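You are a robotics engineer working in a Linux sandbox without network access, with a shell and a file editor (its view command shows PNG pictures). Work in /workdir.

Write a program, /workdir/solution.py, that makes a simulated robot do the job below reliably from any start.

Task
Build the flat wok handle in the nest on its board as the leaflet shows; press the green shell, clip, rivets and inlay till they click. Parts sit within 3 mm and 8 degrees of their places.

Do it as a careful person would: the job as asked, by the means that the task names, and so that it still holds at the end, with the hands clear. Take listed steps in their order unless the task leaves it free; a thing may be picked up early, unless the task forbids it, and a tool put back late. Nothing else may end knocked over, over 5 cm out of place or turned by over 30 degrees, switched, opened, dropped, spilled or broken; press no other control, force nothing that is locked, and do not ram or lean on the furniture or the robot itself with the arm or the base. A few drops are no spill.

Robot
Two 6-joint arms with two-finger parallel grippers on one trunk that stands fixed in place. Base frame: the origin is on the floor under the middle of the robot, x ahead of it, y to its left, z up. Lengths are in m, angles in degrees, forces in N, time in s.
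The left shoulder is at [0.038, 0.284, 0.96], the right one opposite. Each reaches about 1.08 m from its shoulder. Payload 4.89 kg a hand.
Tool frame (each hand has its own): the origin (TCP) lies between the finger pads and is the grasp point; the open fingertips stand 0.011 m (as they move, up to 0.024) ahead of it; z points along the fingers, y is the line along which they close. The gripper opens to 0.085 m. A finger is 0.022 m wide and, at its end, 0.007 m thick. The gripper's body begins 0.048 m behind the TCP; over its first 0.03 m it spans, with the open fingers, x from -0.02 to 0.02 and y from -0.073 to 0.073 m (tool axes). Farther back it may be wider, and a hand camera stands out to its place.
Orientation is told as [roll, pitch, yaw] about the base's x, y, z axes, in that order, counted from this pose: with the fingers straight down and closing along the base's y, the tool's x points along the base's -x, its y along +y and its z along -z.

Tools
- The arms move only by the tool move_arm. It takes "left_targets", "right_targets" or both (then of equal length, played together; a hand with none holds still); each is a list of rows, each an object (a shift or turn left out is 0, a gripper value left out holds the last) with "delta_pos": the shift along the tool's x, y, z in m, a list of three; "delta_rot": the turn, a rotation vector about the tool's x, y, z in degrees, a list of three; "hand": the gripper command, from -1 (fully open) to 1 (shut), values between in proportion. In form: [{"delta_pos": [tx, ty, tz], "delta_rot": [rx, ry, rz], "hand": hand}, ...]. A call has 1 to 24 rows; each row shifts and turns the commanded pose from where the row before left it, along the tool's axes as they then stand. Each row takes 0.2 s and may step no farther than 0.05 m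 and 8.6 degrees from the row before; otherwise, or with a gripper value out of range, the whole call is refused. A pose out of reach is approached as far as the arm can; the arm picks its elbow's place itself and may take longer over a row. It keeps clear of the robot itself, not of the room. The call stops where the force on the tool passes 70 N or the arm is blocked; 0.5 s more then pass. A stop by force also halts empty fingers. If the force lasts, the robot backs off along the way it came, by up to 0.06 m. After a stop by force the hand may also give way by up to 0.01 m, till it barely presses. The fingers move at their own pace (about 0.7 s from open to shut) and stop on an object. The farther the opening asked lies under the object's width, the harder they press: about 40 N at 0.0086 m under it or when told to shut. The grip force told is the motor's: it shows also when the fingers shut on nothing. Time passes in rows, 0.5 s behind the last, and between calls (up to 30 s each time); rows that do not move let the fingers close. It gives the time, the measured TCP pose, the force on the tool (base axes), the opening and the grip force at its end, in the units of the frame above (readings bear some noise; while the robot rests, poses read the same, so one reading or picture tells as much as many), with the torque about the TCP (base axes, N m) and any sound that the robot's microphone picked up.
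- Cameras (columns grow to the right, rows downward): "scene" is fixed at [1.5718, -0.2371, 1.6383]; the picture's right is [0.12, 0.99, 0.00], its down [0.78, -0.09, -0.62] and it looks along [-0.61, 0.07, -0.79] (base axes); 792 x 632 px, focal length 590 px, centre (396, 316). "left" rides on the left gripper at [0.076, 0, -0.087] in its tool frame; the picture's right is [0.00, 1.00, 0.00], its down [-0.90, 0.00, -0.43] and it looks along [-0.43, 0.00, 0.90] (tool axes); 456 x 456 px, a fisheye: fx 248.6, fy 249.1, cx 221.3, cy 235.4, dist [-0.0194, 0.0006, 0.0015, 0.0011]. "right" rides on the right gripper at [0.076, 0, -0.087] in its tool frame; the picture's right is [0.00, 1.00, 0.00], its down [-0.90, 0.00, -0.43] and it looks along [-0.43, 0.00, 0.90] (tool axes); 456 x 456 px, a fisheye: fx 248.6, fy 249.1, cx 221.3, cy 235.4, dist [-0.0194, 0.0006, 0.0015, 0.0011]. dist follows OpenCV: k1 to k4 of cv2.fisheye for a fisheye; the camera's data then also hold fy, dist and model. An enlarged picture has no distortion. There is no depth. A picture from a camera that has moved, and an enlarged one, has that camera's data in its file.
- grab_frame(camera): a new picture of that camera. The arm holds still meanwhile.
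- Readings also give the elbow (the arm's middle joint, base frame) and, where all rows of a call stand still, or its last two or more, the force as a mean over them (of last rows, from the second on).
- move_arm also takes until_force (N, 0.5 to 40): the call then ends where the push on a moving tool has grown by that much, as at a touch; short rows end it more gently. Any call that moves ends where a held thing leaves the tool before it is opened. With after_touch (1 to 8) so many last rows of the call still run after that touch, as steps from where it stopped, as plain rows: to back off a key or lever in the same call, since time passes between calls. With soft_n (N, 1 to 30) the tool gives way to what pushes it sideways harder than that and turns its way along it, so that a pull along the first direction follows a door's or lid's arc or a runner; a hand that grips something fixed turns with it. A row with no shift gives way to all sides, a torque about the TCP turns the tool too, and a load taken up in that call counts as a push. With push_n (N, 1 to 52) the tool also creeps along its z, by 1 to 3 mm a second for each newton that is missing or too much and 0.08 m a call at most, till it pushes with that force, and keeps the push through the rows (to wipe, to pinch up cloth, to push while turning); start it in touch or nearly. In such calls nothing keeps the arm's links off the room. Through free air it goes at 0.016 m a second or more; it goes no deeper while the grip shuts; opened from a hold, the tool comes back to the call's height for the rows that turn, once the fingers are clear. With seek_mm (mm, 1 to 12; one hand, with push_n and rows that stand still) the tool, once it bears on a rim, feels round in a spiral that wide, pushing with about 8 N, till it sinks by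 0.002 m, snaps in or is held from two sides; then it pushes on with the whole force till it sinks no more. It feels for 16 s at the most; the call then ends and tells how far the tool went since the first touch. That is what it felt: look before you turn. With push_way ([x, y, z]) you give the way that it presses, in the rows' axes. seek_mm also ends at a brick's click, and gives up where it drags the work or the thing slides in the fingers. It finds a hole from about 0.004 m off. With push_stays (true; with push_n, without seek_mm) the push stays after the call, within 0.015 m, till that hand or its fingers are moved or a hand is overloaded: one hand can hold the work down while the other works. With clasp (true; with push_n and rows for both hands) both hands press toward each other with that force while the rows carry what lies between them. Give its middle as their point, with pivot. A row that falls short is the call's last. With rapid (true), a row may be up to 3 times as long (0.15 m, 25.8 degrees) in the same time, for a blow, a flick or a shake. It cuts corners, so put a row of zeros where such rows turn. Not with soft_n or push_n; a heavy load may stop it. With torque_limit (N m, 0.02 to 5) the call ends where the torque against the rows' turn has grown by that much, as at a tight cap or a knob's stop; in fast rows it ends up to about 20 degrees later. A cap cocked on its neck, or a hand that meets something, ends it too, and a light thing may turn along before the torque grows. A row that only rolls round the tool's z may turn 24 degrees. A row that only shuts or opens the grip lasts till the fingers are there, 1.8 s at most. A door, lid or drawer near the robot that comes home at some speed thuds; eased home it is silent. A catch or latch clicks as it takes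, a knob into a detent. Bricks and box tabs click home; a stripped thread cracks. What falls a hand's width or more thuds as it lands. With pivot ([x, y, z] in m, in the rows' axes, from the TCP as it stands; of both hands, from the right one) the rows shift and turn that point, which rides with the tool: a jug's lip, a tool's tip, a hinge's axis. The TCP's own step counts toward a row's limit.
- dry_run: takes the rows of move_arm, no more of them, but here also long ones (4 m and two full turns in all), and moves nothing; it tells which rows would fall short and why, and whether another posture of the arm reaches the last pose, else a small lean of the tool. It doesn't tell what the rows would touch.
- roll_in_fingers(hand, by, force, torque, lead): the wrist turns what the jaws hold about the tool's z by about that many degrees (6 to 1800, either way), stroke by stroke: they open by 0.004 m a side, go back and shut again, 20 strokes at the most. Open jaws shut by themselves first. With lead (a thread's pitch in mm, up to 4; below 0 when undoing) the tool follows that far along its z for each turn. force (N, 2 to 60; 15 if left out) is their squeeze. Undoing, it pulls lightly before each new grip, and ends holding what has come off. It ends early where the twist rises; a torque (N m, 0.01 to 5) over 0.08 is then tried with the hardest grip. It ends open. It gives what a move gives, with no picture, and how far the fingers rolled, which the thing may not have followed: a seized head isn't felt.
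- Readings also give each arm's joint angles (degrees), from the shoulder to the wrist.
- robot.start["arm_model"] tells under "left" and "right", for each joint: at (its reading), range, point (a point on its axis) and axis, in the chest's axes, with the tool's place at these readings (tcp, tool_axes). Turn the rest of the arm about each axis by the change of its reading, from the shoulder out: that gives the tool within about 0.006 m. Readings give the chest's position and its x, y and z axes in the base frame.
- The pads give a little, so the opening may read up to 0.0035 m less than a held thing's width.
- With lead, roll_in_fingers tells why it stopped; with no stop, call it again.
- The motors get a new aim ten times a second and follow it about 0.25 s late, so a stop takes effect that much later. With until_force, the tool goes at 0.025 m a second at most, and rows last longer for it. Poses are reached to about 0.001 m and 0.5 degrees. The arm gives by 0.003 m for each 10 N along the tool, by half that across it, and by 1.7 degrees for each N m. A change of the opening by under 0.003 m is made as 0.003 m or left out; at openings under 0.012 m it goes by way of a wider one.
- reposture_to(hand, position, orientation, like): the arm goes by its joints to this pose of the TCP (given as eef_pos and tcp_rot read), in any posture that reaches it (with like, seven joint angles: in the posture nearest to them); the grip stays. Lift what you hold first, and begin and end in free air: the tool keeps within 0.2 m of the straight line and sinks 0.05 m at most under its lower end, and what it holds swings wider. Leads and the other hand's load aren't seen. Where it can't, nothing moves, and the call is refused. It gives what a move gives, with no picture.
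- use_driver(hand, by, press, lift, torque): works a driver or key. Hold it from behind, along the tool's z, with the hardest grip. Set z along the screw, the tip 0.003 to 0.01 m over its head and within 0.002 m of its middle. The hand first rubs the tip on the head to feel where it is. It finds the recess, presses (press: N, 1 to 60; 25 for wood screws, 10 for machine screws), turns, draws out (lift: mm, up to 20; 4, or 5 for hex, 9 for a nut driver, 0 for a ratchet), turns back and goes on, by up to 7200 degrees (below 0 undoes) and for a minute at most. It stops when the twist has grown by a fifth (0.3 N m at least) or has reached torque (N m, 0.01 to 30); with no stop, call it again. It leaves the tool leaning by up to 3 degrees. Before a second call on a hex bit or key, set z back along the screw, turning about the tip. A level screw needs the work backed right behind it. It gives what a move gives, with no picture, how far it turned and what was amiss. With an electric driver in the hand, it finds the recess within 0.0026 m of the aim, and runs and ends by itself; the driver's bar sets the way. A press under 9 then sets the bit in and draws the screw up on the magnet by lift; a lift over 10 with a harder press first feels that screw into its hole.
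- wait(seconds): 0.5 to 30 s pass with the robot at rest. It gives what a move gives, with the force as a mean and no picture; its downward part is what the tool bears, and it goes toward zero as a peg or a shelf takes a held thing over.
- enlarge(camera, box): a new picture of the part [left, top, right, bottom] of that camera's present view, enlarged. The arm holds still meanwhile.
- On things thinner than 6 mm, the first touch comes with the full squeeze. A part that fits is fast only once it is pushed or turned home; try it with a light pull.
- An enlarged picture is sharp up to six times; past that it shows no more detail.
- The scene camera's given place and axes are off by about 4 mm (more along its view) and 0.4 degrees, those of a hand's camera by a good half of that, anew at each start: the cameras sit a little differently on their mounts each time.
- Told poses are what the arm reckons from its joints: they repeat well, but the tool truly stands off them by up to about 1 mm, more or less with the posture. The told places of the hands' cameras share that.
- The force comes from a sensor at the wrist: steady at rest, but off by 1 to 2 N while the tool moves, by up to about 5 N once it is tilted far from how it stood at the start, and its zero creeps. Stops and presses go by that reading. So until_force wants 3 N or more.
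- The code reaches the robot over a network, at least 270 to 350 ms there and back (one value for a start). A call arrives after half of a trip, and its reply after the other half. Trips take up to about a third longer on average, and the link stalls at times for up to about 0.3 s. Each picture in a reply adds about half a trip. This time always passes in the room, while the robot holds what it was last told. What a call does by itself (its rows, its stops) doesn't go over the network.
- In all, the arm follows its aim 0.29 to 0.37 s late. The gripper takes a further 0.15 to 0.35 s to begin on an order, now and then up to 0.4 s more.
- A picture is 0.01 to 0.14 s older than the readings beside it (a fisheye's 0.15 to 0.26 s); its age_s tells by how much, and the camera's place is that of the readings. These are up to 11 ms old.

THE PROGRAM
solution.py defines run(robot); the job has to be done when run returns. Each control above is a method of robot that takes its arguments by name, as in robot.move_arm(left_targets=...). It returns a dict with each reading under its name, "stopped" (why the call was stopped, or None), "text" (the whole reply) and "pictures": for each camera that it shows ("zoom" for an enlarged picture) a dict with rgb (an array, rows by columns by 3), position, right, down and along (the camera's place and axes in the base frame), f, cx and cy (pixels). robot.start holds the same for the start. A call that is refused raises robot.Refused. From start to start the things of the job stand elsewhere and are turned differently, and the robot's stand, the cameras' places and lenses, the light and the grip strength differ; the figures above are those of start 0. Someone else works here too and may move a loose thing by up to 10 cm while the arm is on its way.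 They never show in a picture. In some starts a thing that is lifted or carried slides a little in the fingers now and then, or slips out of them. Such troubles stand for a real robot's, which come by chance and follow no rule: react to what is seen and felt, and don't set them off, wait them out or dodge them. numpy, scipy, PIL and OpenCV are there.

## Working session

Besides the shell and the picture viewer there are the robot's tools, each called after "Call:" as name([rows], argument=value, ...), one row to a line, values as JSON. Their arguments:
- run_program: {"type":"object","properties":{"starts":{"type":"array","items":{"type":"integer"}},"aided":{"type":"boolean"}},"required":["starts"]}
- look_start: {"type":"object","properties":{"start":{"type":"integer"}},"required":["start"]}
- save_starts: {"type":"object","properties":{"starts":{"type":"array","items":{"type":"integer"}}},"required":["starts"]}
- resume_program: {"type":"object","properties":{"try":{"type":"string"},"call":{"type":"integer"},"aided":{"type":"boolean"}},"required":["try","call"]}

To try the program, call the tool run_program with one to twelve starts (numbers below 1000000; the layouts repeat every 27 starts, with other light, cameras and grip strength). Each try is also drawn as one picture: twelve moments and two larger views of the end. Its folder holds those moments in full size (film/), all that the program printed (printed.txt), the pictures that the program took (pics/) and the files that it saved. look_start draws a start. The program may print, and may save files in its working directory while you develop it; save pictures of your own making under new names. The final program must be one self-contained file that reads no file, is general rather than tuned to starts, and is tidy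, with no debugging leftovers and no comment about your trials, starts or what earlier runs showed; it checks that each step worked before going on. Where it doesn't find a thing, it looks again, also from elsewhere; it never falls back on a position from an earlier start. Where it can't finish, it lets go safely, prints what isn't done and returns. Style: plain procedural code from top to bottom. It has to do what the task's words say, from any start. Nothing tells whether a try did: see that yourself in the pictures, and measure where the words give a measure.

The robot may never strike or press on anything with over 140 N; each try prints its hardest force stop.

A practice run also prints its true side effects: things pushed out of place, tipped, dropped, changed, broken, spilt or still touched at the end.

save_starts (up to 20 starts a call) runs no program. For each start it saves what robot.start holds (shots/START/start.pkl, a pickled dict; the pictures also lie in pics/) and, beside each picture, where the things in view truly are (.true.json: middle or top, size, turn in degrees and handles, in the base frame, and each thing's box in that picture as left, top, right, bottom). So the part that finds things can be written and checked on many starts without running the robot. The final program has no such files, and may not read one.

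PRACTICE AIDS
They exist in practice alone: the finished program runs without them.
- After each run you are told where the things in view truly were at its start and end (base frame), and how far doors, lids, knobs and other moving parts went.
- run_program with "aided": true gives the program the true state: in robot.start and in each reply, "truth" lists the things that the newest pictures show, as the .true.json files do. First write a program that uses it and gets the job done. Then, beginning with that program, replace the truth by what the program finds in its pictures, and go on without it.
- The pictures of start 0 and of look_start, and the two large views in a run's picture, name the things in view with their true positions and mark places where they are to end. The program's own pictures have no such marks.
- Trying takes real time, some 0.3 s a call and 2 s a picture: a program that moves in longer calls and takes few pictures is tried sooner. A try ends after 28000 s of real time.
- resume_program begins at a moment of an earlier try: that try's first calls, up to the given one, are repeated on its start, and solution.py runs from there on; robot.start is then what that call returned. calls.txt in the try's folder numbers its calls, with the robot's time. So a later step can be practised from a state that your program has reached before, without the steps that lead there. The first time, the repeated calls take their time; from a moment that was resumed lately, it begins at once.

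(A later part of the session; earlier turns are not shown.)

View /workdir/w/m0.png

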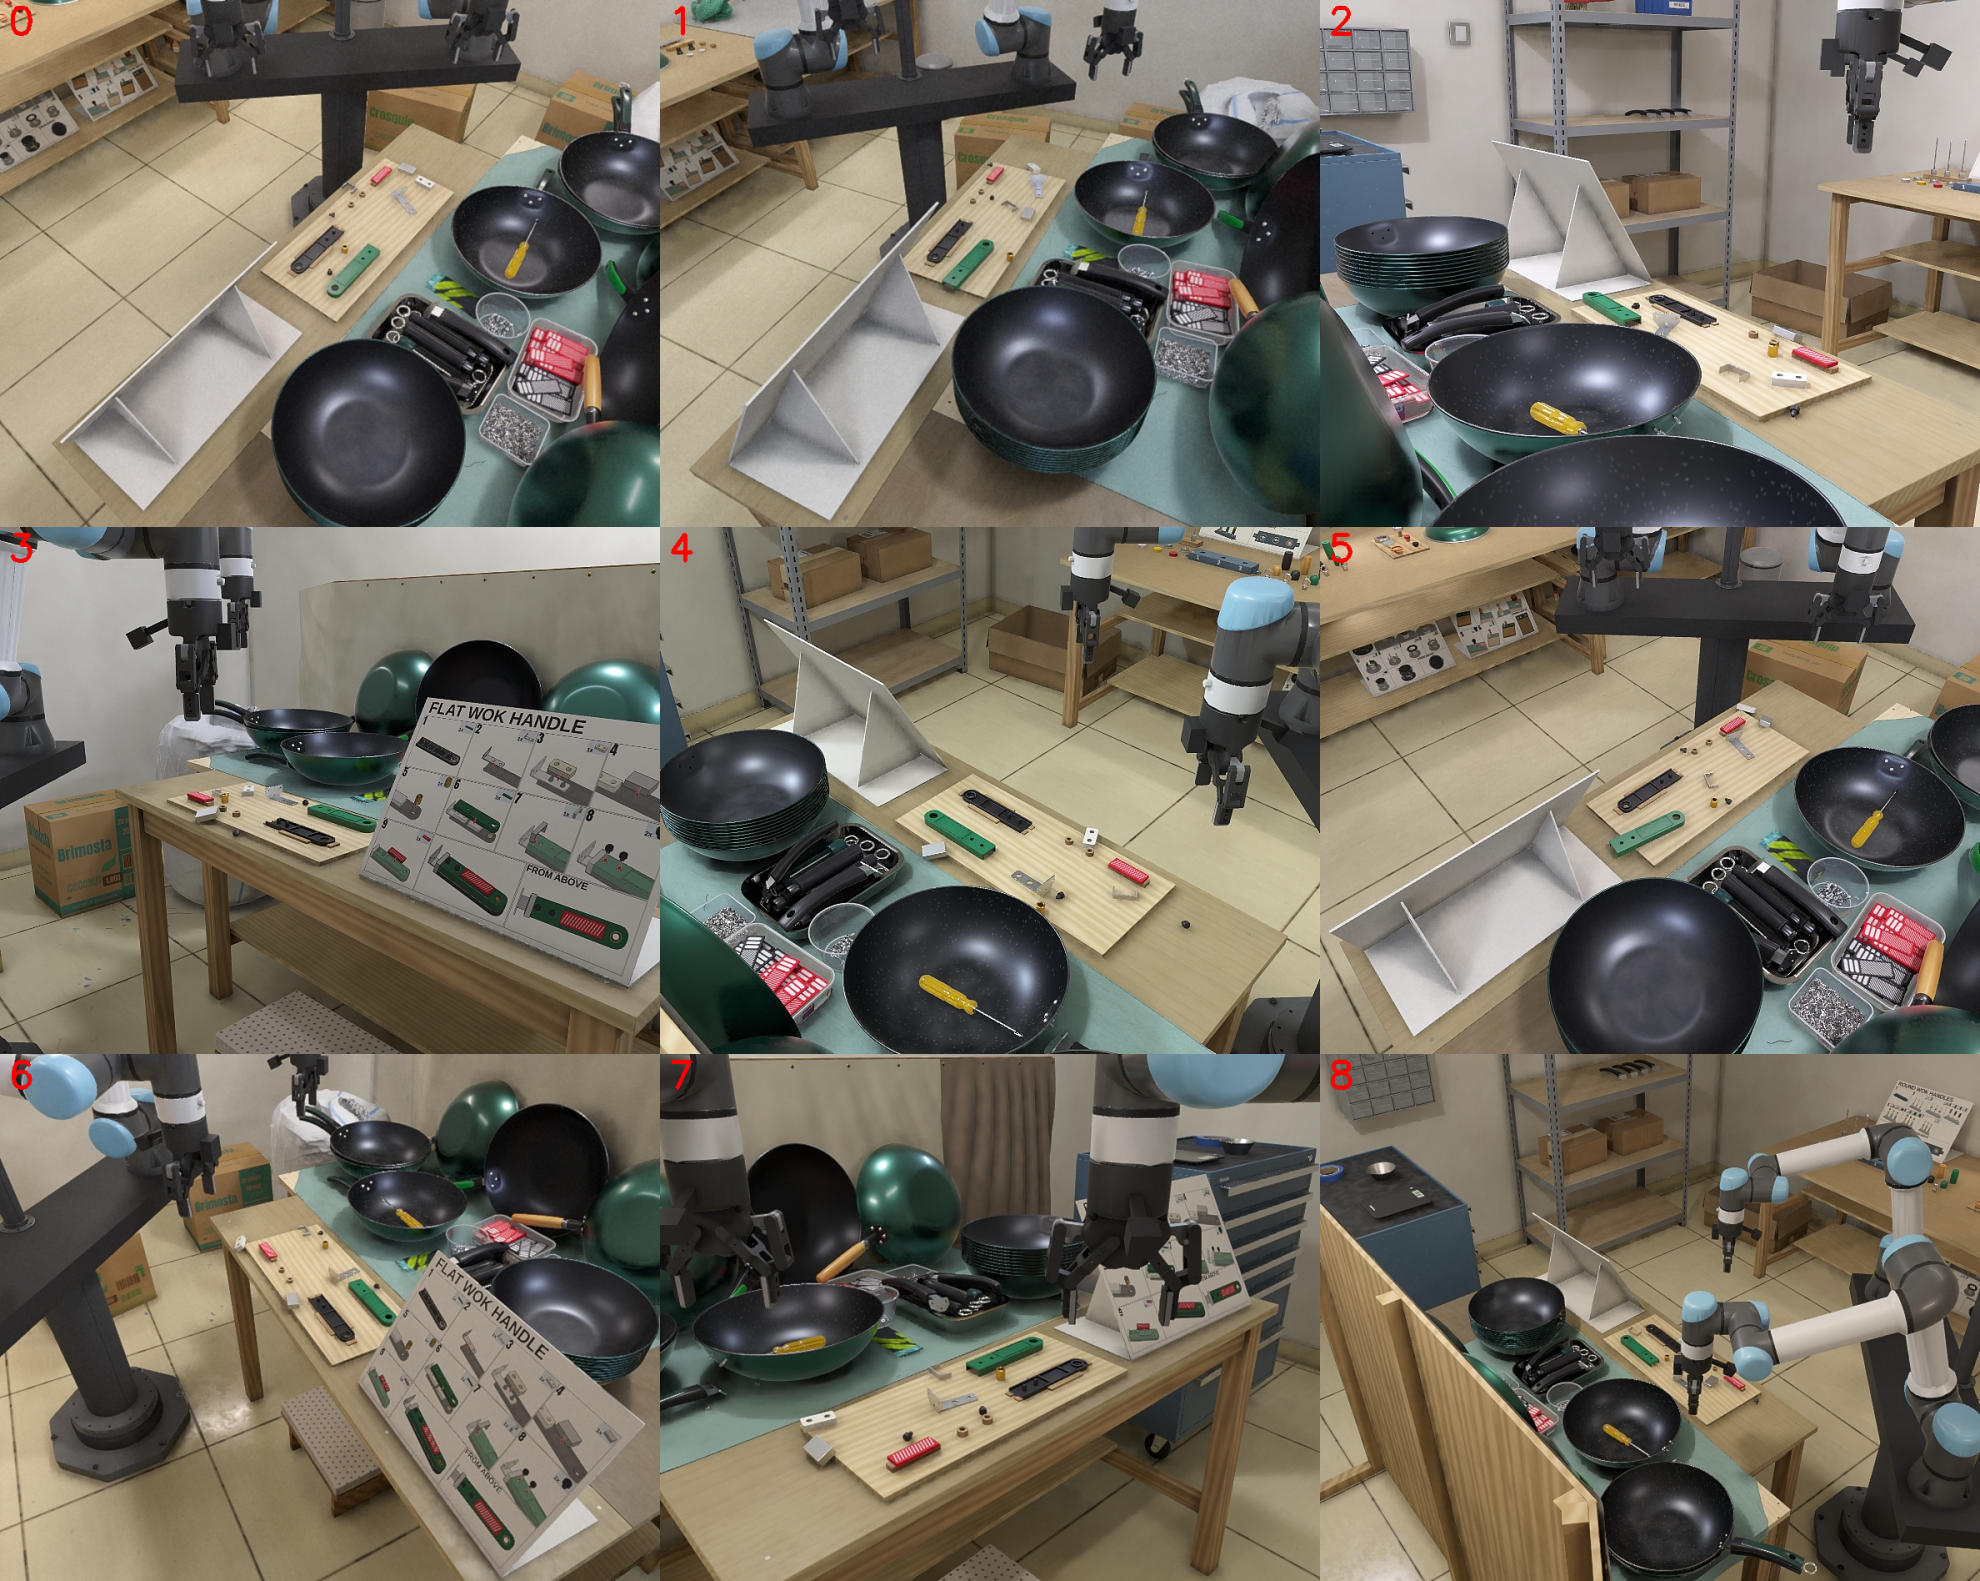

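```bash
cd /workdir; cat > w/tr.py <<'E'
import pickle,cv2,numpy as np,json
names=['handle parts board','black lower shell','green upper shell','red grip inlay','bracket tang','white heat block','balance block','brass hole liner','steel neck clip','black push rivet']
D={}
other=set()
for s in range(29):
    d=pickle.load(open(f'shots/{s}/start.pkl','rb'))
    T={}
    for c in('scene','left','right'):
        for t in json.load(open(f'shots/{s}/pics/000_{c}.true.json'))['things']:
            T[(t['name'],tuple(t.get('centre',[0])))]=t
            if t['name'] not in names: other.add(t['name'])
    D[s]=T
for n in names:
    print(n)
    for s in D:
        print('  ',s,' | '.join(f"{t['centre']} {t.get('yaw')} {t.get('tilt')}" for k,t in D[s].items() if k[0]==n))
print(other)
E
python3 w/tr.py
```

```text
handle parts board
   0 
   1 
   2 [0.746, -0.025, 0.759] -45.0 0
   3 [0.781, 0.011, 0.759] -45.0 0
   4 [0.746, -0.024, 0.759] -45.0 0
   5 [0.817, -0.095, 0.759] -45.0 0
   6 [0.746, 0.046, 0.759] -45.0 0
   7 [0.817, -0.025, 0.759] -45.0 0
   8 [0.746, -0.025, 0.759] -45.0 0
   9 [0.852, -0.06, 0.759] -45.0 0
   10 [0.746, 0.046, 0.759] -45.0 0
   11 [0.781, -0.131, 0.759] -45.0 0
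   12 [0.675, -0.025, 0.759] -45.0 0
   13 [0.817, -0.095, 0.759] -45.0 0
   14 [0.781, -0.06, 0.759] -45.0 0
   15 [0.711, 0.011, 0.759] -45.0 0
   16 [0.817, 0.046, 0.759] -45.0 0
   17 
   18 [0.817, -0.095, 0.759] -45.0 0
   19 [0.781, -0.06, 0.759] -45.0 0
   20 [0.711, -0.06, 0.759] -45.0 0
   21 [0.746, 0.046, 0.759] -45.0 0
   22 [0.781, 0.011, 0.759] -45.0 0
   23 [0.817, -0.095, 0.759] -45.0 0
   24 [0.711, 0.011, 0.759] -45.0 0
   25 [0.711, 0.011, 0.759] -45.0 0
   26 
   27 [0.781, -0.06, 0.759] -45.0 0
   28 
black lower shell
   0 [0.838, -0.18, 0.766] -45.0 0
   1 
   2 [0.803, -0.145, 0.766] -45.0 0
   3 [0.838, -0.11, 0.766] -45.0 0
   4 [0.803, -0.145, 0.766] -45.0 0
   5 
   6 [0.803, -0.074, 0.766] -45.0 0
   7 [0.873, -0.145, 0.766] -45.0 0
   8 [0.803, -0.145, 0.766] -45.0 0
   9 [0.909, -0.18, 0.766] -45.0 0
   10 [0.803, -0.074, 0.766] -45.0 0
   11 [0.838, -0.251, 0.766] -45.0 0
   12 
   13 [0.873, -0.215, 0.766] -45.0 0
   14 [0.838, -0.18, 0.766] -45.0 0
   15 [0.767, -0.109, 0.766] -45.0 0
   16 [0.873, -0.074, 0.766] -45.0 0
   17 
   18 [0.873, -0.215, 0.766] -45.0 0
   19 [0.838, -0.18, 0.766] -45.0 0
   20 [0.767, -0.18, 0.766] -45.0 0
   21 [0.803, -0.074, 0.766] -45.0 0
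   22 [0.838, -0.11, 0.766] -45.0 0
   23 [0.873, -0.216, 0.766] -45.0 0
   24 [0.767, -0.11, 0.766] -45.0 0
   25 [0.767, -0.11, 0.766] -45.0 0
   26 [0.873, -0.215, 0.766] -45.0 0
   27 [0.838, -0.18, 0.766] -45.0 0
   28 [0.838, -0.11, 0.766] -45.0 0
green upper shell
   0 [0.912, -0.106, 0.767] -45.0 0
   1 [0.931, -0.088, 0.767] 130.0 0
   2 [0.926, -0.119, 0.767] -48.0 0
   3 [0.912, -0.035, 0.767] -45.0 0
   4 [0.877, -0.07, 0.767] -45.0 0
   5 [0.994, -0.208, 0.767] 125.0 0
   6 [0.877, 0.0, 0.767] -45.0 0
   7 [0.948, -0.071, 0.767] -45.0 0
   8 [0.877, -0.071, 0.767] -45.0 0
   9 [0.969, -0.13, 0.767] -61.0 0
   10 [0.825, 0.055, 0.767] -28.0 0
   11 [0.967, -0.194, 0.767] 53.0 0
   12 [0.813, -0.102, 0.767] -32.0 0
   13 [0.953, -0.185, 0.767] 123.0 0
   14 [0.912, -0.106, 0.767] -45.0 0
   15 [0.9, -0.089, 0.767] -47.0 0
   16 [0.948, 0.0, 0.767] -45.0 0
   17 [0.945, -0.114, 0.767] -139.0 0
   18 [0.92, -0.142, 0.767] 134.0 0
   19 [0.912, -0.106, 0.767] -45.0 0
   20 [0.855, -0.145, 0.767] 137.0 0
   21 [0.867, 0.023, 0.767] 138.0 0
   22 [0.923, -0.098, 0.767] 134.0 0
   23 [0.948, -0.141, 0.767] -45.0 0
   24 [0.892, -0.088, 0.767] -53.0 0
   25 [0.81, -0.039, 0.767] 149.0 0
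   26 [0.948, -0.141, 0.767] -45.0 0
   27 [0.912, -0.106, 0.767] -45.0 0
   28 [0.931, -0.088, 0.767] 130.0 0
red grip inlay
   0 [0.608, 0.014, 0.771] -45.0 0
   1 [0.608, 0.085, 0.771] -45.0 0
   2 [0.573, 0.049, 0.771] -45.0 0
   3 [0.608, 0.085, 0.771] -45.0 0
   4 [0.573, 0.05, 0.771] -45.0 0
   5 [0.643, -0.021, 0.771] -45.0 0
   6 [0.573, 0.12, 0.771] -45.0 0
   7 [0.643, 0.049, 0.771] -45.0 0
   8 [0.573, 0.049, 0.771] -45.0 0
   9 [0.679, 0.014, 0.771] -45.0 0
   10 [0.573, 0.12, 0.771] -45.0 0
   11 [0.608, -0.056, 0.771] -45.0 0
   12 [0.502, 0.049, 0.771] -45.0 0
   13 [0.643, -0.021, 0.771] -45.0 0
   14 [0.608, 0.014, 0.771] -45.0 0
   15 [0.537, 0.085, 0.771] -45.0 0
   16 [0.643, 0.12, 0.771] -45.0 0
   17 [0.643, -0.021, 0.771] -45.0 0
   18 [0.643, -0.021, 0.771] -45.0 0
   19 [0.608, 0.014, 0.771] -45.0 0
   20 [0.537, 0.014, 0.771] -45.0 0
   21 [0.573, 0.12, 0.771] -45.0 0
   22 [0.608, 0.085, 0.771] -45.0 0
   23 [0.643, -0.021, 0.771] -45.0 0
   24 [0.537, 0.085, 0.771] -45.0 0
   25 [0.537, 0.085, 0.771] -45.0 0
   26 [0.643, -0.021, 0.771] -45.0 0
   27 [0.608, 0.014, 0.771] -45.0 0
   28 [0.608, 0.085, 0.771] -45.0 0
bracket tang
   0 [0.715, 0.059, 0.772] 22.0 0
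   1 [0.706, 0.171, 0.772] -20.0 0
   2 [0.817, -0.022, 0.772] 84.0 0
   3 [0.785, 0.099, 0.772] -45.0 0
   4 [0.75, 0.064, 0.772] -45.0 0
   5 [0.72, -0.001, 0.772] 31.0 0
   6 [0.789, 0.092, 0.772] 53.0 0
   7 [0.79, 0.007, 0.772] -56.0 0
   8 [0.715, 0.074, 0.772] 139.0 0
   9 [0.78, 0.075, 0.772] 145.0 0
   10 [0.643, -0.006, 0.772] -57.0 0
   11 [0.757, -0.279, 0.767] -45.0 32
   12 [0.603, -0.076, 0.772] -127.0 0
   13 [0.799, -0.06, 0.772] -172.0 0
   14 [0.785, 0.028, 0.772] -45.0 0
   15 [0.65, 0.098, 0.772] 109.0 0
   16 [0.747, 0.143, 0.772] -133.0 0
   17 [0.794, 0.012, 0.772] -133.0 0
   18 [0.769, 0.047, 0.772] 170.0 0
   19 [0.804, 0.004, 0.772] 29.0 0
   20 [0.734, 0.036, 0.772] -36.0 0
   21 [0.624, 0.169, 0.772] 108.0 0
   22 [0.813, 0.09, 0.772] -27.0 0
   23 [0.821, -0.007, 0.772] -45.0 0
   24 [0.714, 0.099, 0.772] -45.0 0
   25 [0.714, 0.099, 0.772] -45.0 0
   26 [0.743, -0.043, 0.772] -109.0 0
   27 [0.715, 0.059, 0.772] 22.0 0
   28 [0.706, 0.171, 0.772] -20.0 0
white heat block
   0 [0.647, 0.123, 0.765] -137.0 0
   1 [0.6, 0.202, 0.762] 1.0 14
   2 [0.61, 0.125, 0.765] 176.0 0
   3 [0.699, 0.159, 0.765] 96.0 0
   4 [0.626, -0.049, 0.765] 72.0 0
   5 [0.559, 0.019, 0.761] -113.0 30
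   6 [0.485, 0.143, 0.761] -72.0 35
   7 [0.72, 0.201, 0.765] -60.0 0
   8 [0.677, -0.103, 0.765] -2.0 0
   9 [0.605, 0.057, 0.762] 48.0 36
   10 [0.688, 0.162, 0.765] -134.0 0
   11 [0.703, -0.124, 0.765] -30.0 0
   12 [0.554, 0.076, 0.765] -122.0 0
   13 [0.68, 0.045, 0.765] 58.0 0
   14 [0.671, 0.147, 0.765] -66.0 0
   15 [0.786, 0.062, 0.765] -180.0 0
   16 [0.673, 0.205, 0.765] 136.0 0
   17 [0.722, 0.121, 0.765] -109.0 0
   18 [0.734, 0.118, 0.765] 43.0 0
   19 [0.675, 0.096, 0.765] 40.0 0
   20 [0.626, 0.117, 0.765] -45.0 0
   21 [0.67, 0.243, 0.765] 62.0 0
   22 [0.716, 0.165, 0.765] -48.0 0
   23 [0.68, 0.044, 0.765] 57.0 0
   24 [0.707, 0.001, 0.765] 15.0 0
   25 [0.651, -0.079, 0.765] -144.0 0
   26 [0.855, -0.036, 0.765] 20.0 0
   27 [0.647, 0.123, 0.765] -137.0 0
   28 [0.6, 0.202, 0.762] 1.0 14
balance block
   0 [0.59, 0.088, 0.766] -129.0 0
   1 [0.805, 0.1, 0.766] -39.0 0
   2 [0.612, -0.06, 0.762] -37.0 24
   3 [0.646, -0.016, 0.765] 176.0 21
   4 [0.92, -0.025, 0.763] 3.0 15
   5 [0.617, 0.063, 0.765] 162.0 22
   6 [0.701, -0.047, 0.766] 117.0 0
   7 [0.654, 0.181, 0.762] -135.0 27
   8 [0.643, 0.054, 0.766] -120.0 0
   9 [0.846, -0.065, 0.766] -172.0 0
   10 [0.64, 0.222, 0.766] 34.0 0
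   11 [0.6, 0.038, 0.766] 1.0 0
   12 [0.514, 0.161, 0.766] -67.0 0
   13 [0.786, 0.036, 0.766] 78.0 0
   14 [0.643, -0.066, 0.766] 146.0 0
   15 [0.495, 0.17, 0.762] 6.0 14
   16 [0.808, 0.047, 0.766] -33.0 0
   17 [0.716, 0.015, 0.766] -128.0 0
   18 [0.686, -0.117, 0.766] -133.0 0
   19 [0.928, -0.032, 0.762] 50.0 15
   20 [0.558, 0.076, 0.766] 97.0 0
   21 [0.639, -0.017, 0.762] 134.0 29
   22 [0.623, 0.172, 0.766] 37.0 0
   23 [0.72, 0.016, 0.766] 51.0 0
   24 [0.612, 0.093, 0.766] -155.0 0
   25 [0.609, 0.11, 0.766] 169.0 0
   26 [0.556, 0.018, 0.762] 112.0 14
   27 [0.59, 0.088, 0.766] -129.0 0
   28 [0.805, 0.1, 0.766] -39.0 0
brass hole liner
   0 [0.849, -0.116, 0.769] 98.0 0
   1 [0.943, 0.0, 0.769] 104.0 0
   2 [0.634, 0.029, 0.769] 91.0 0
   3 [0.66, 0.085, 0.769] 9.0 0
   4 [0.737, 0.135, 0.769] -86.0 0
   5 [0.907, -0.075, 0.769] -46.0 0
   6 [0.705, 0.19, 0.769] 27.0 0
   7 [0.871, -0.061, 0.769] -17.0 0
   8 [0.784, -0.039, 0.769] 70.0 0
   9 [0.728, 0.022, 0.769] 141.0 0
   10 [0.585, 0.031, 0.76] -165.0 0
   11 [0.851, -0.06, 0.769] -178.0 0
   12 [0.594, 0.181, 0.769] -172.0 0
   13 [0.892, -0.048, 0.769] -28.0 0
   14 [0.747, -0.066, 0.769] -109.0 0
   15 [0.827, -0.112, 0.769] -133.0 0
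   16 [0.704, 0.278, 0.769] -32.0 0
   17 [0.774, -0.174, 0.769] 175.0 0
   18 [0.828, -0.078, 0.769] 118.0 0
   19 [0.685, 0.183, 0.769] 129.0 0
   20 [0.575, 0.153, 0.769] 154.0 0
   21 [0.75, 0.059, 0.769] -87.0 0
   22 [0.718, -0.081, 0.769] -131.0 0
   23 [0.878, -0.035, 0.769] 108.0 0
   24 [0.841, -0.111, 0.769] 131.0 0
   25 [0.479, 0.06, 0.757] 138.0 90
   26 [1.005, -0.106, 0.76] 22.0 0
   27 [0.849, -0.116, 0.769] 98.0 0
   28 [0.943, 0.0, 0.769] 104.0 0
steel neck clip
   0 [0.64, -0.075, 0.762] -102.0 76
   1 [0.754, 0.071, 0.764] 107.0 90
   2 [0.687, 0.113, 0.764] -126.0 90
   3 [0.639, 0.14, 0.764] -144.0 90
   4 [0.588, 0.099, 0.764] 78.0 90
   5 [0.834, -0.079, 0.764] -77.0 90
   6 [0.626, 0.246, 0.764] 39.0 90
   7 [0.884, 0.042, 0.764] 8.0 90
   8 [0.902, -0.168, 0.764] 55.0 90
   9 [0.714, 0.12, 0.764] 7.0 90
   10 [0.541, 0.185, 0.764] 110.0 90
   11 [0.781, -0.146, 0.764] 131.0 90
   12 [0.447, 0.03, 0.76] -135.0 73
   13 [0.629, 0.077, 0.762] 117.0 77
   14 [0.886, -0.155, 0.764] 72.0 90
   15 [0.592, 0.241, 0.764] 141.0 90
   16 [0.73, 0.011, 0.764] -134.0 90
   17 [0.862, -0.062, 0.764] -64.0 90
   18 [0.763, -0.167, 0.764] -57.0 90
   19 [0.559, 0.002, 0.764] -143.0 90
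   20 [0.878, -0.062, 0.76] 85.0 90
   21 [0.571, 0.229, 0.76] -173.0 90
   22 [0.659, -0.042, 0.76] -153.0 121
   23 [0.767, -0.124, 0.764] 165.0 90
   24 [0.538, 0.007, 0.755] 3.0 90
   25 [0.582, 0.009, 0.764] -136.0 90
   26 [0.917, -0.188, 0.764] 71.0 90
   27 [0.64, -0.075, 0.762] -102.0 76
   28 [0.754, 0.071, 0.764] 107.0 90
black push rivet
   0 [0.733, -0.132, 0.765] 77.0 94 | [0.908, -0.158, 0.765] 0.0 94
   1 [0.704, 0.042, 0.765] -23.0 94 | [0.548, 0.09, 0.765] 82.0 94
   2 [0.884, -0.141, 0.765] 170.0 94 | [0.603, 0.202, 0.755] 176.0 67
   3 [0.718, -0.101, 0.755] 143.0 67 | [0.834, 0.069, 0.765] 123.0 94
   4 [0.702, 0.104, 0.765] -142.0 94 | [0.499, 0.165, 0.755] -94.0 67
   5 [0.896, -0.044, 0.765] 46.0 94 | [0.737, -0.142, 0.765] 82.0 94
   6 [0.672, 0.247, 0.765] -14.0 94 | [0.873, 0.062, 0.765] 78.0 94
   7 [0.762, -0.036, 0.765] 125.0 94 | [0.689, 0.064, 0.765] 88.0 94
   8 [0.506, 0.115, 0.755] 116.0 67 | [0.683, 0.037, 0.765] 146.0 94
   9 [0.663, 0.092, 0.765] 120.0 94 | [0.78, -0.108, 0.765] -175.0 94
   10 [0.683, 0.241, 0.765] 113.0 94 | [0.709, 0.02, 0.765] -104.0 94
   11 [0.668, -0.158, 0.765] -127.0 94 | [0.669, 0.108, 0.765] 132.0 94
   12 [0.634, -0.119, 0.765] -42.0 94 | [0.706, -0.002, 0.765] 55.0 94
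   13 [0.586, 0.001, 0.765] 107.0 94 | [0.975, -0.106, 0.765] -85.0 94
   14 [0.82, -0.099, 0.765] -137.0 94 | [0.747, 0.082, 0.765] -169.0 94
   15 [0.71, 0.036, 0.765] -96.0 94 | [0.5, 0.04, 0.755] 70.0 67
   16 [0.783, -0.071, 0.765] 90.0 94 | [0.759, 0.213, 0.765] -135.0 94
   17 [0.924, -0.202, 0.765] 52.0 94
   18 [0.967, -0.11, 0.765] -161.0 94 | [0.691, -0.012, 0.765] 118.0 94
   19 [0.641, -0.03, 0.765] -124.0 94 | [0.75, -0.07, 0.765] -100.0 94
   20 [0.838, -0.002, 0.758] 120.0 180 | [0.664, -0.165, 0.765] -16.0 94
   21 [0.722, 0.223, 0.765] -173.0 94 | [0.799, 0.111, 0.765] -125.0 94
   22 [0.583, 0.026, 0.755] -114.0 67 | [0.707, 0.038, 0.765] 98.0 94
   23 [0.698, 0.123, 0.765] -19.0 94 | [0.58, 0.088, 0.755] 87.0 67
   24 [0.659, 0.134, 0.765] -14.0 94 | [0.773, -0.051, 0.765] 93.0 94
   25 [0.782, 0.075, 0.765] 72.0 94 | [0.527, 0.145, 0.765] 127.0 94
   26 [0.646, 0.022, 0.765] 128.0 94 | [0.774, -0.179, 0.765] -84.0 94
   27 [0.733, -0.132, 0.765] 77.0 94 | [0.908, -0.158, 0.765] 0.0 94
   28 [0.704, 0.042, 0.765] -23.0 94 | [0.548, 0.09, 0.765] 82.0 94
{'speckled wok', 'ring-handled wok', 'flat handle leaflet', 'screwdriver', 'patterned rag', 'speckled riveted wok', 'wok handle', 'nut', 'screw'}
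```

```bash
cd /workdir; cat > solution.py <<'E'
import numpy as np, cv2, pickle, os
from scipy.spatial.transform import Rotation as Rot
R0=np.diag([-1.,1,-1])
def run(robot):
    print(os.getcwd(), os.listdir('.'))
    print([a for a in dir(robot) if not a.startswith('__')])
    print(robot.start.get('truth'))
    for box in ([430,190,792,560],[480,220,640,380],[630,220,790,380],[450,340,610,500],[600,340,790,550]):
        r=robot.enlarge(camera='scene',box=box)
        print(r['text'],{k:(v.shape if k=='rgb' else v) for k,v in r['pictures']['zoom'].items()})
    r=robot.enlarge(camera='left',box=[50,150,200,300])
    print(r.keys(),r['text'],{k:(v.shape if k=='rgb' else v) for k,v in r['pictures']['zoom'].items()})
    r=robot.enlarge(camera='left',box=[0,0,456,456])
    print(r.keys(),r['text'],{k:(v.shape if k=='rgb' else v) for k,v in r['pictures']['zoom'].items()})
    r=robot.enlarge(camera='left',box=[100,100,300,200])
    print(r.keys(),r['text'],{k:(v.shape if k=='rgb' else v) for k,v in r['pictures']['zoom'].items()})
    r=robot.move_arm(left_targets=[{'delta_pos':[0,0,0.01]}])
    print(r.keys(),r['text'],r['pictures'].keys())
    r=robot.dry_run(left_targets=[{'delta_pos':[0,0,0.01]}])
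    print(r)
    r=robot.grab_frame(camera='left')
    print(r.keys(),r['text'],r['pictures'].keys())
E
```

```text
(no output)
```

Call:
run_program(starts=[3], aided=true)

```text
start 3: the program ran to its end; ended at 6 s after 11 calls; force stops 0; side effects: none; picture: runs/003_start3/film.png
truly, at the start (base frame, m): bracket tang middle [0.785, 0.099, 0.772], turned -45.0 degrees; white heat block middle [0.699, 0.159, 0.765], turned 96.0 degrees; balance block middle [0.646, -0.016, 0.765], turned 176.0 degrees; brass hole liner middle [0.66, 0.085, 0.769], turned 9.0 degrees; green upper shell middle [0.912, -0.035, 0.767], turned -45.0 degrees; steel neck clip middle [0.639, 0.14, 0.764], turned -144.0 degrees; black push rivet middle [0.718, -0.101, 0.755], turned 143.0 degrees; black push rivet middle [0.834, 0.069, 0.765], turned 123.0 degrees; red grip inlay middle [0.608, 0.085, 0.771], turned -45.0 degrees; black lower shell middle [0.838, -0.11, 0.766], turned -45.0 degrees; wok handle middle [0.708, 0.482, 0.759], turned -39.0 degrees; speckled wok middle [0.911, 0.343, 0.794], turned -29.0 degrees; handle parts board middle [0.781, 0.011, 0.759], turned -45.0 degrees; screwdriver middle [0.894, 0.367, 0.773], turned 51.0 degrees; ring-handled wok middle [0.671, 0.693, 0.825], turned -23.0 degrees; speckled riveted wok middle [0.687, 0.683, 0.806], turned -21.0 degrees
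truly, at the end (base frame, m): bracket tang middle [0.785, 0.099, 0.772], turned -45.0 degrees; white heat block middle [0.699, 0.159, 0.765], turned 96.0 degrees; balance block middle [0.646, -0.016, 0.765], turned 176.0 degrees; brass hole liner middle [0.66, 0.085, 0.769], turned 9.0 degrees; green upper shell middle [0.912, -0.035, 0.767], turned -45.0 degrees; steel neck clip middle [0.639, 0.14, 0.764], turned -144.0 degrees; black push rivet middle [0.718, -0.101, 0.755], turned 143.0 degrees; black push rivet middle [0.834, 0.069, 0.765], turned 123.0 degrees; red grip inlay middle [0.608, 0.085, 0.771], turned -45.0 degrees; screw middle [0.771, 0.403, 0.818], turned 61.0 degrees; screw middle [0.788, 0.432, 0.818], turned 60.0 degrees; screw middle [0.785, 0.415, 0.806], turned 70.0 degrees; black lower shell middle [0.838, -0.11, 0.766], turned -45.0 degrees; nut middle [0.735, 0.426, 0.752], turned 59.0 degrees; wok handle middle [0.708, 0.482, 0.759], turned -39.0 degrees; speckled wok middle [0.911, 0.343, 0.794], turned -29.0 degrees
', 'every row is in reach': '', 'truth': [{'name': 'bracket tang', 'centre': [0.785, 0.099, 0.772], 'size': [0.073, 0.047, 0.027], 'yaw': -45.0, 'tilt': 0, 'foot_top_z': [0.759, 0.786]}, {'name': 'white heat block', 'centre': [0.699, 0.159, 0.765], 'size': [0.048, 0.023, 0.012], 'yaw': 96.0, 'tilt': 0, 'foot_top_z': [0.759, 0.771]}, {'name': 'balance block', 'centre': [0.646, -0.016, 0.765], 'size': [0.044, 0.027, 0.014], 'yaw': 176.0, 'tilt': 21, 'foot_top_z': [0.749, 0.78]}, {'name': 'brass hole liner', 'centre': [0.66, 0.085, 0.769], 'size': [0.015, 0.015, 0.02], 'yaw': 9.0, 'tilt': 0, 'foot_top_z': [0.759, 0.778]}, {'name': 'green upper shell', 'centre': [0.912, -0.035, 0.767], 'size': [0.166, 0.036, 0.016], 'yaw': -45.0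, 'tilt': 0, 'foot_top_z': [0.759, 0.775]}, {'name': 'steel neck clip', 'centre': [0.639, 0.14, 0.764], 'size': [0.01, 0.041, 0.022], 'yaw': -144.0, 'tilt': 90, 'foot_top_z': [0.759, 0.769]}, {'name': 'black push rivet', 'centre': [0.718, -0.101, 0.755], 'size': [0.012, 0.012, 0.015], 'yaw': 143.0, 'tilt': 67, 'foot_top_z': [0.746, 0.765]}, {'name': 'black push rivet', 'centre': [0.834, 0.069, 0.765], 'size': [0.012, 0.012, 0.015], 'yaw': 123.0, 'tilt': 94, 'foot_top_z': [0.758, 0.772]}, {'name': 'red grip inlay', 'centre': [0.608, 0.085, 0.771], 'size': [0.07, 0.024, 0.006], 'yaw': -45.0, 'tilt': 0, 'foot_top_z': [0.768, 0.774]}, {'name': 'screw', 'centre': [0.771, 0.403, 0.818], 'size': [0.008, 0.008, 0.015], 'yaw': 61.0, 'tilt': 61, 'foot_top_z': [0.811, 0.825]}, {'name': 'screw', 'centre': [0.788, 0.432, 0.818], 'size': [0.008, 0.008, 0.015], 'yaw': 60.0, 'tilt': 62, 'foot_top_z': [0.811, 0.825]}, {'name': 'screw', 'centre': [0.785, 0.415, 0.806], 'size': [0.008, 0.008, 0.015], 'yaw': 70.0, 'tilt': 63, 'foot_top_z': [0.798, 0.814]}, {'name': 'black lower shell', 'centre': [0.838, -0.11, 0.766], 'size': [0.166, 0.036, 0.014], 'yaw': -45.0, 'tilt': 0, 'foot_top_z': [0.759, 0.773]}, {'name': 'nut', 'centre': [0.735, 0.426, 0.752], 'size': [0.008, 0.007, 0.003], 'yaw': 59.0, 'tilt': 180, 'foot_top_z': [0.75, 0.753]}, {'name': 'wok handle', 'centre': [0.708, 0.482, 0.759], 'size': [0.189, 0.047, 0.061], 'yaw': -39.0, 'tilt': 13, 'foot_top_z': [0.708, 0.81], 'handles': [[0.701, 0.489, 0.774]]}, {'name': 'speckled wok', 'centre': [0.911, 0.343, 0.794], 'size': [0.318, 0.318, 0.088], 'yaw': -29.0, 'tilt': 0, 'foot_top_z': [0.75, 0.838]}], 'pictures': {}}
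dict_keys(['stopped', 'text', 'taken', 'truth', 'pictures']) taken dict_keys(['left'])
```

```bash
cd /workdir; ls -R runs/003_start3 | head -60; cut -c1-900 runs/003_start3/printed.txt | head -60; cat runs/003_start3/calls.txt
```

```text
runs/003_start3:
calls.txt
film
film.png
pics
printed.txt
solution.py

runs/003_start3/film:
00_0s.png
01_0s.png
02_0s.png
03_5s.png
04_5s.png
05_5s.png
06_5s.png
07_5s.png
08_5s.png
09_6s.png
10_6s.png
11_6s.png

runs/003_start3/pics:
000_left.json
000_left.png
000_right.json
000_right.png
000_scene.json
000_scene.png
001_zoom.json
001_zoom.png
002_zoom.json
002_zoom.png
003_zoom.json
003_zoom.png
004_zoom.json
004_zoom.png
005_zoom.json
005_zoom.png
006_zoom.json
006_zoom.png
007_zoom.json
007_zoom.png
008_zoom.json
008_zoom.png
012_left.json
012_left.png
/workdir/runs/003_start3 ['.link', 'solution.py', 'printed.txt', 'pics']
['Refused', '_answer', '_n', 'start']
[{'name': 'bracket tang', 'centre': [0.785, 0.099, 0.772], 'size': [0.073, 0.047, 0.027], 'yaw': -45.0, 'tilt': 0, 'foot_top_z': [0.759, 0.786]}, {'name': 'white heat block', 'centre': [0.699, 0.159, 0.765], 'size': [0.048, 0.023, 0.012], 'yaw': 96.0, 'tilt': 0, 'foot_top_z': [0.759, 0.771]}, {'name': 'balance block', 'centre': [0.646, -0.016, 0.765], 'size': [0.044, 0.027, 0.014], 'yaw': 176.0, 'tilt': 21, 'foot_top_z': [0.749, 0.78]}, {'name': 'brass hole liner', 'centre': [0.66, 0.085, 0.769], 'size': [0.015, 0.015, 0.02], 'yaw': 9.0, 'tilt': 0, 'foot_top_z': [0.759, 0.778]}, {'name': 'green upper shell', 'centre': [0.912, -0.035, 0.767], 'size': [0.166, 0.036, 0.016], 'yaw': -45.0, 'tilt': 0, 'foot_top_z': [0.759, 0.775]}, {'name': 'steel neck clip', 'centre': [0.639, 0.14, 0.764], 'size': [0.01, 0.041, 0.022], 'yaw': -144.0, 'tilt': 90, 'foot_top_z': [0.759, 0.769]},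 {'name': 'black
1.71 times; it has an f, cx and cy of its own {'position': array([ 0.9376, -1.195 ,  1.1448]), 'right': array([0.9991, 0.0423, 0.    ]), 'down': array([ 0.0111, -0.2627, -0.9648]), 'along': array([-0.0408,  0.964 , -0.2629]), 'f': 1304.2, 'cx': 115.6, 'cy': 215.2, 'age_s': 0.044, 'rgb': (632, 792, 3)}
3.95 times; it has an f, cx and cy of its own {'position': array([ 0.9376, -1.195 ,  1.1448]), 'right': array([0.9991, 0.0423, 0.    ]), 'down': array([ 0.0111, -0.2627, -0.9648]), 'along': array([-0.0408,  0.964 , -0.2629]), 'f': 3016.0, 'cx': -251.8, 'cy': 379.2, 'age_s': 0.044, 'rgb': (632, 792, 3)}
3.95 times; it has an f, cx and cy of its own {'position': array([ 0.9376, -1.195 ,  1.1448]), 'right': array([0.9991, 0.0423, 0.    ]), 'down': array([ 0.0111, -0.2627, -0.9648]), 'along': array([-0.0408,  0.964 , -0.2629]), 'f': 3016.0, 'cx': -772.2, 'cy': 379.2, 'age_s': 0.034, 'rgb': (632, 792, 3)}
3.95 times; it has an f, cx and cy of its own {'position': array([ 0.9376, -1.195 ,  1.1448]), 'right': array([0.9991, 0.0423, 0.    ]), 'down': array([ 0.0111, -0.2627, -0.9648]), 'along': array([-0.0408,  0.964 , -0.2629]), 'f': 3016.0, 'cx': -133.3, 'cy': -94.8, 'age_s': 0.024, 'rgb': (632, 792, 3)}
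3.01 times; it has an f, cx and cy of its own {'position': array([ 0.9376, -1.195 ,  1.1448]), 'right': array([0.9991, 0.0423, 0.    ]), 'down': array([ 0.0111, -0.2627, -0.9648]), 'along': array([-0.0408,  0.964 , -0.2629]), 'f': 2297.9, 'cx': -399.8, 'cy': -72.2, 'age_s': 0.048, 'rgb': (632, 792, 3)}
dict_keys(['stopped', 'text', '2.30 times; it has an f, cx and cy of its own', 'truth', 'pictures']) 2.30 times; it has an f, cx and cy of its own {'position': array([0.5841, 0.3264, 1.1634]), 'right': array([-0.0011,  1.    , -0.    ]), 'down': array([0.9021, 0.001 , 0.4315]), 'along': array([ 4.315e-01,  5.000e-04, -9.021e-01]), 'f': 572.3, 'cx': 505.0, 'cy': 260.6, 'age_s': 0.229, 'rgb': (456, 456, 3)}
dict_keys(['stopped', 'text', '0.43 times; it has an f, cx and cy of its own', 'truth', 'pictures']) 0.43 times; it has an f, cx and cy of its own {'position': array([0.5842, 0.3264, 1.1634]), 'right': array([-0.0011,  1.    , -0.    ]), 'down': array([0.9021, 0.001 , 0.4315]), 'along': array([ 4.315e-01,  5.000e-04, -9.021e-01]), 'f': 106.3, 'cx': 227.8, 'cy': 227.8, 'age_s': 0.209, 'rgb': (456, 456, 3)}
dict_keys(['stopped', 'text', '1.88 times; it has an f, cx and cy of its own', 'truth', 'pictures']) 1.88 times; it has an f, cx and cy of its own {'position': array([0.5841, 0.3264, 1.1634]), 'right': array([-0.0011,  1.    , -0.    ]), 'down': array([0.9021, 0.001 , 0.4315]), 'along': array([ 4.315e-01,  5.000e-04, -9.021e-01]), 'f': 466.6, 'cx': 283.1, 'cy': 419.1, 'age_s': 0.212, 'rgb': (456, 456, 3)}
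dict_keys(['stopped', 'text', 'clock', 'left_eef_pos', 'left_tcp_rot', 'left_wrist_force', 'left_moment', 'left_width', 'left_grasp_force', 'left_joint angles', 'left_elbow', 'right_eef_pos', 'right_tcp_rot', 'right_wrist_force', 'right_moment', 'right_width', 'right_grasp_force', 'right_joint angles', 'right_elbow', "left joints allow a turn about the tool's z of", 'chest position', 'chest axes', 'truth', 'pictures']) clock: 4.9
left_eef_pos: [0.6604, 0.3264, 1.0664]
left_tcp_rot: [0.0, 0.1, 0.0]
left_wrist_force: [0.4, -0.2, 0.5]
left_moment: [0.05, 0.07, 0.03]
left_width: 0.0852
left_grasp_force: 0.0
left_joint angles: [-3.9, 14.4, 0.0, 84.8, 99.2, 90.0, -3.9]
left_elbow: [0.166, 0.4201, 1.3719]
right_eef_pos: [0.7101, -0.2883, 1.0115]
right_tcp_rot: [0.0, 0.1, 0.0]
right_wrist_force: [-0.1, 0.1, -0.1]
right_moment: [0.0, -0.01, -0.01]
right_width: 0.0852
right_grasp_force: 0.1
right_joint angles: [-0.2, 23.6, 0.0, 80.6, 104.0, 90.0, -0.2]
right_elbow: [0.2301, -0.4139, 1.3491]
left joints allow a turn about the tool's z of: [170.0, -180.0]
chest position: [-0.0002, -0.0001, 0.9599]
chest axes: [[1.0, 0.0, 0.0], [0.0, 1.0, 0.0], [0.0, 0.0, 1.0]] dict_keys([])
{'stopped': None, 'text': 'every row is in reach', 'every row is in reach': '', 'truth': [{'name': 'bracket tang', 'centre': [0.785, 0.099, 0.772], 'size': [0.073, 0.047, 0.027], 'yaw': -45.0, 'tilt': 0, 'foot_top_z': [0.759, 0.786]}, {'name': 'white heat block', 'centre': [0.699, 0.159, 0.765], 'size': [0.048, 0.023, 0.012], 'yaw': 96.0, 'tilt': 0, 'foot_top_z': [0.759, 0.771]}, {'name': 'balance block', 'centre': [0.646, -0.016, 0.765], 'size': [0.044, 0.027, 0.014], 'yaw': 176.0, 'tilt': 21, 'foot_top_z': [0.749, 0.78]}, {'name': 'brass hole liner', 'centre': [0.66, 0.085, 0.769], 'size': [0.015, 0.015, 0.02],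 'yaw': 9.0, 'tilt': 0, 'foot_top_z': [0.759, 0.778]}, {'name': 'green upper shell', 'centre': [0.912, -0.035, 0.767], 'size': [0.166, 0.036, 0.016], 'yaw': -45.0, 'tilt': 0, 'foot_top_z': [0.759, 0.775]}, {'name': 'steel neck clip', 'centre': [0.639, 0.14, 0.764], 'size': [0.01,
dict_keys(['stopped', 'text', 'taken', 'truth', 'pictures']) taken dict_keys(['left'])
1 0.2 s enlarge
2 0.7 s enlarge
3 1.2 s enlarge
4 1.7 s enlarge
5 2.2 s enlarge
6 2.7 s enlarge
7 3.1 s enlarge
8 3.6 s enlarge
9 4.9 s move_arm
10 5.2 s dry_run
11 5.6 s grab_frame
```

View /workdir/runs/003_start3/pics/001_zoom.png

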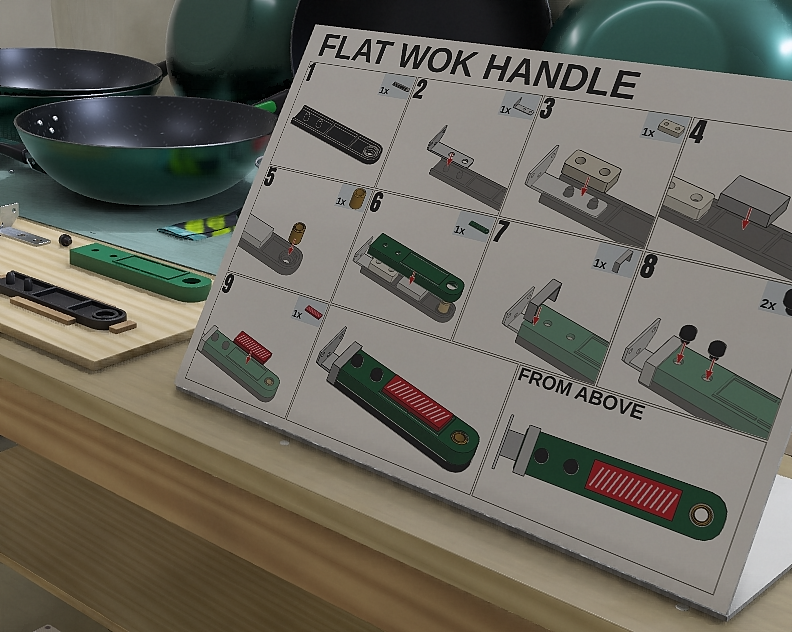

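```bash
cd /workdir/runs/003_start3/pics; python3 -c "
import cv2,numpy as np
I=[cv2.imread(f'00{i}_zoom.png') for i in (2,3,4,5)]
cv2.imwrite('/workdir/w/a.png',np.vstack([np.hstack(I[:2]),np.hstack(I[2:])]))"
```

```text
(no output)
```

View /workdir/w/a.png

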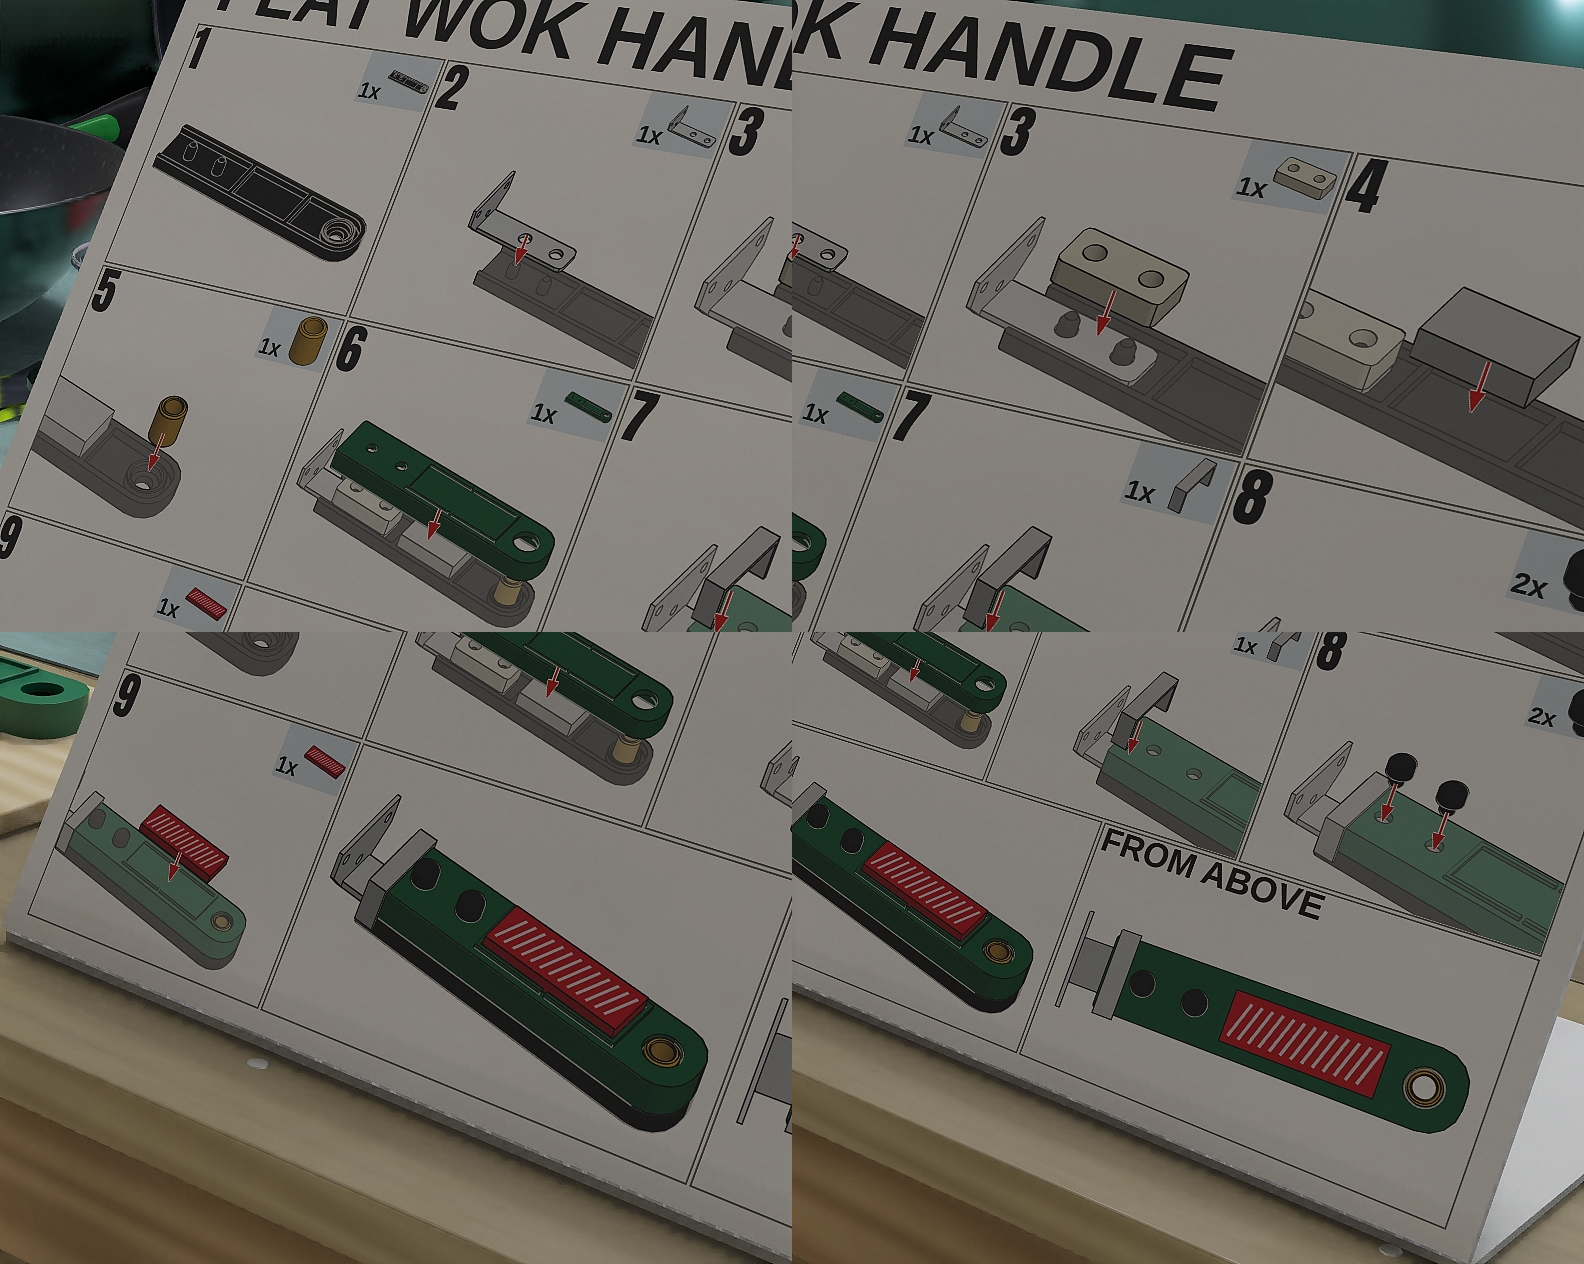

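Call:
look_start(start=4)

```text
clock: 0.0
left_eef_pos: [0.5204, 0.2086, 1.052]
left_tcp_rot: [-0.1, 0.0, 0.1]
left_wrist_force: [0.0, 0.0, 0.0]
left_moment: [0.0, 0.0, 0.0]
left_width: 0.0851
left_grasp_force: 0.0
left_joint angles: [9.3, 1.0, 0.0, 102.4, 103.5, 89.9, 9.5]
left_elbow: [0.0662, 0.4118, 1.3852]
right_eef_pos: [0.6198, -0.3207, 1.0292]
right_tcp_rot: [0.0, 0.0, 0.0]
right_wrist_force: [0.0, 0.0, 0.0]
right_moment: [0.0, 0.0, 0.0]
right_width: 0.0851
right_grasp_force: 0.0
right_joint angles: [-3.6, 10.2, 0.0, 95.7, 105.9, 90.0, -3.6]
right_elbow: [0.1359, -0.418, 1.3779]
chest position: [-0.0001, 0.0001, 0.96]
chest axes: [[1.0, 0.0004, 0.0], [-0.0004, 1.0, 0.0], [0.0, 0.0, 1.0]]
pictures: runs/004_start4/pics/000_scene.png, runs/004_start4/pics/000_right.png, runs/004_start4/pics/000_left.png
```

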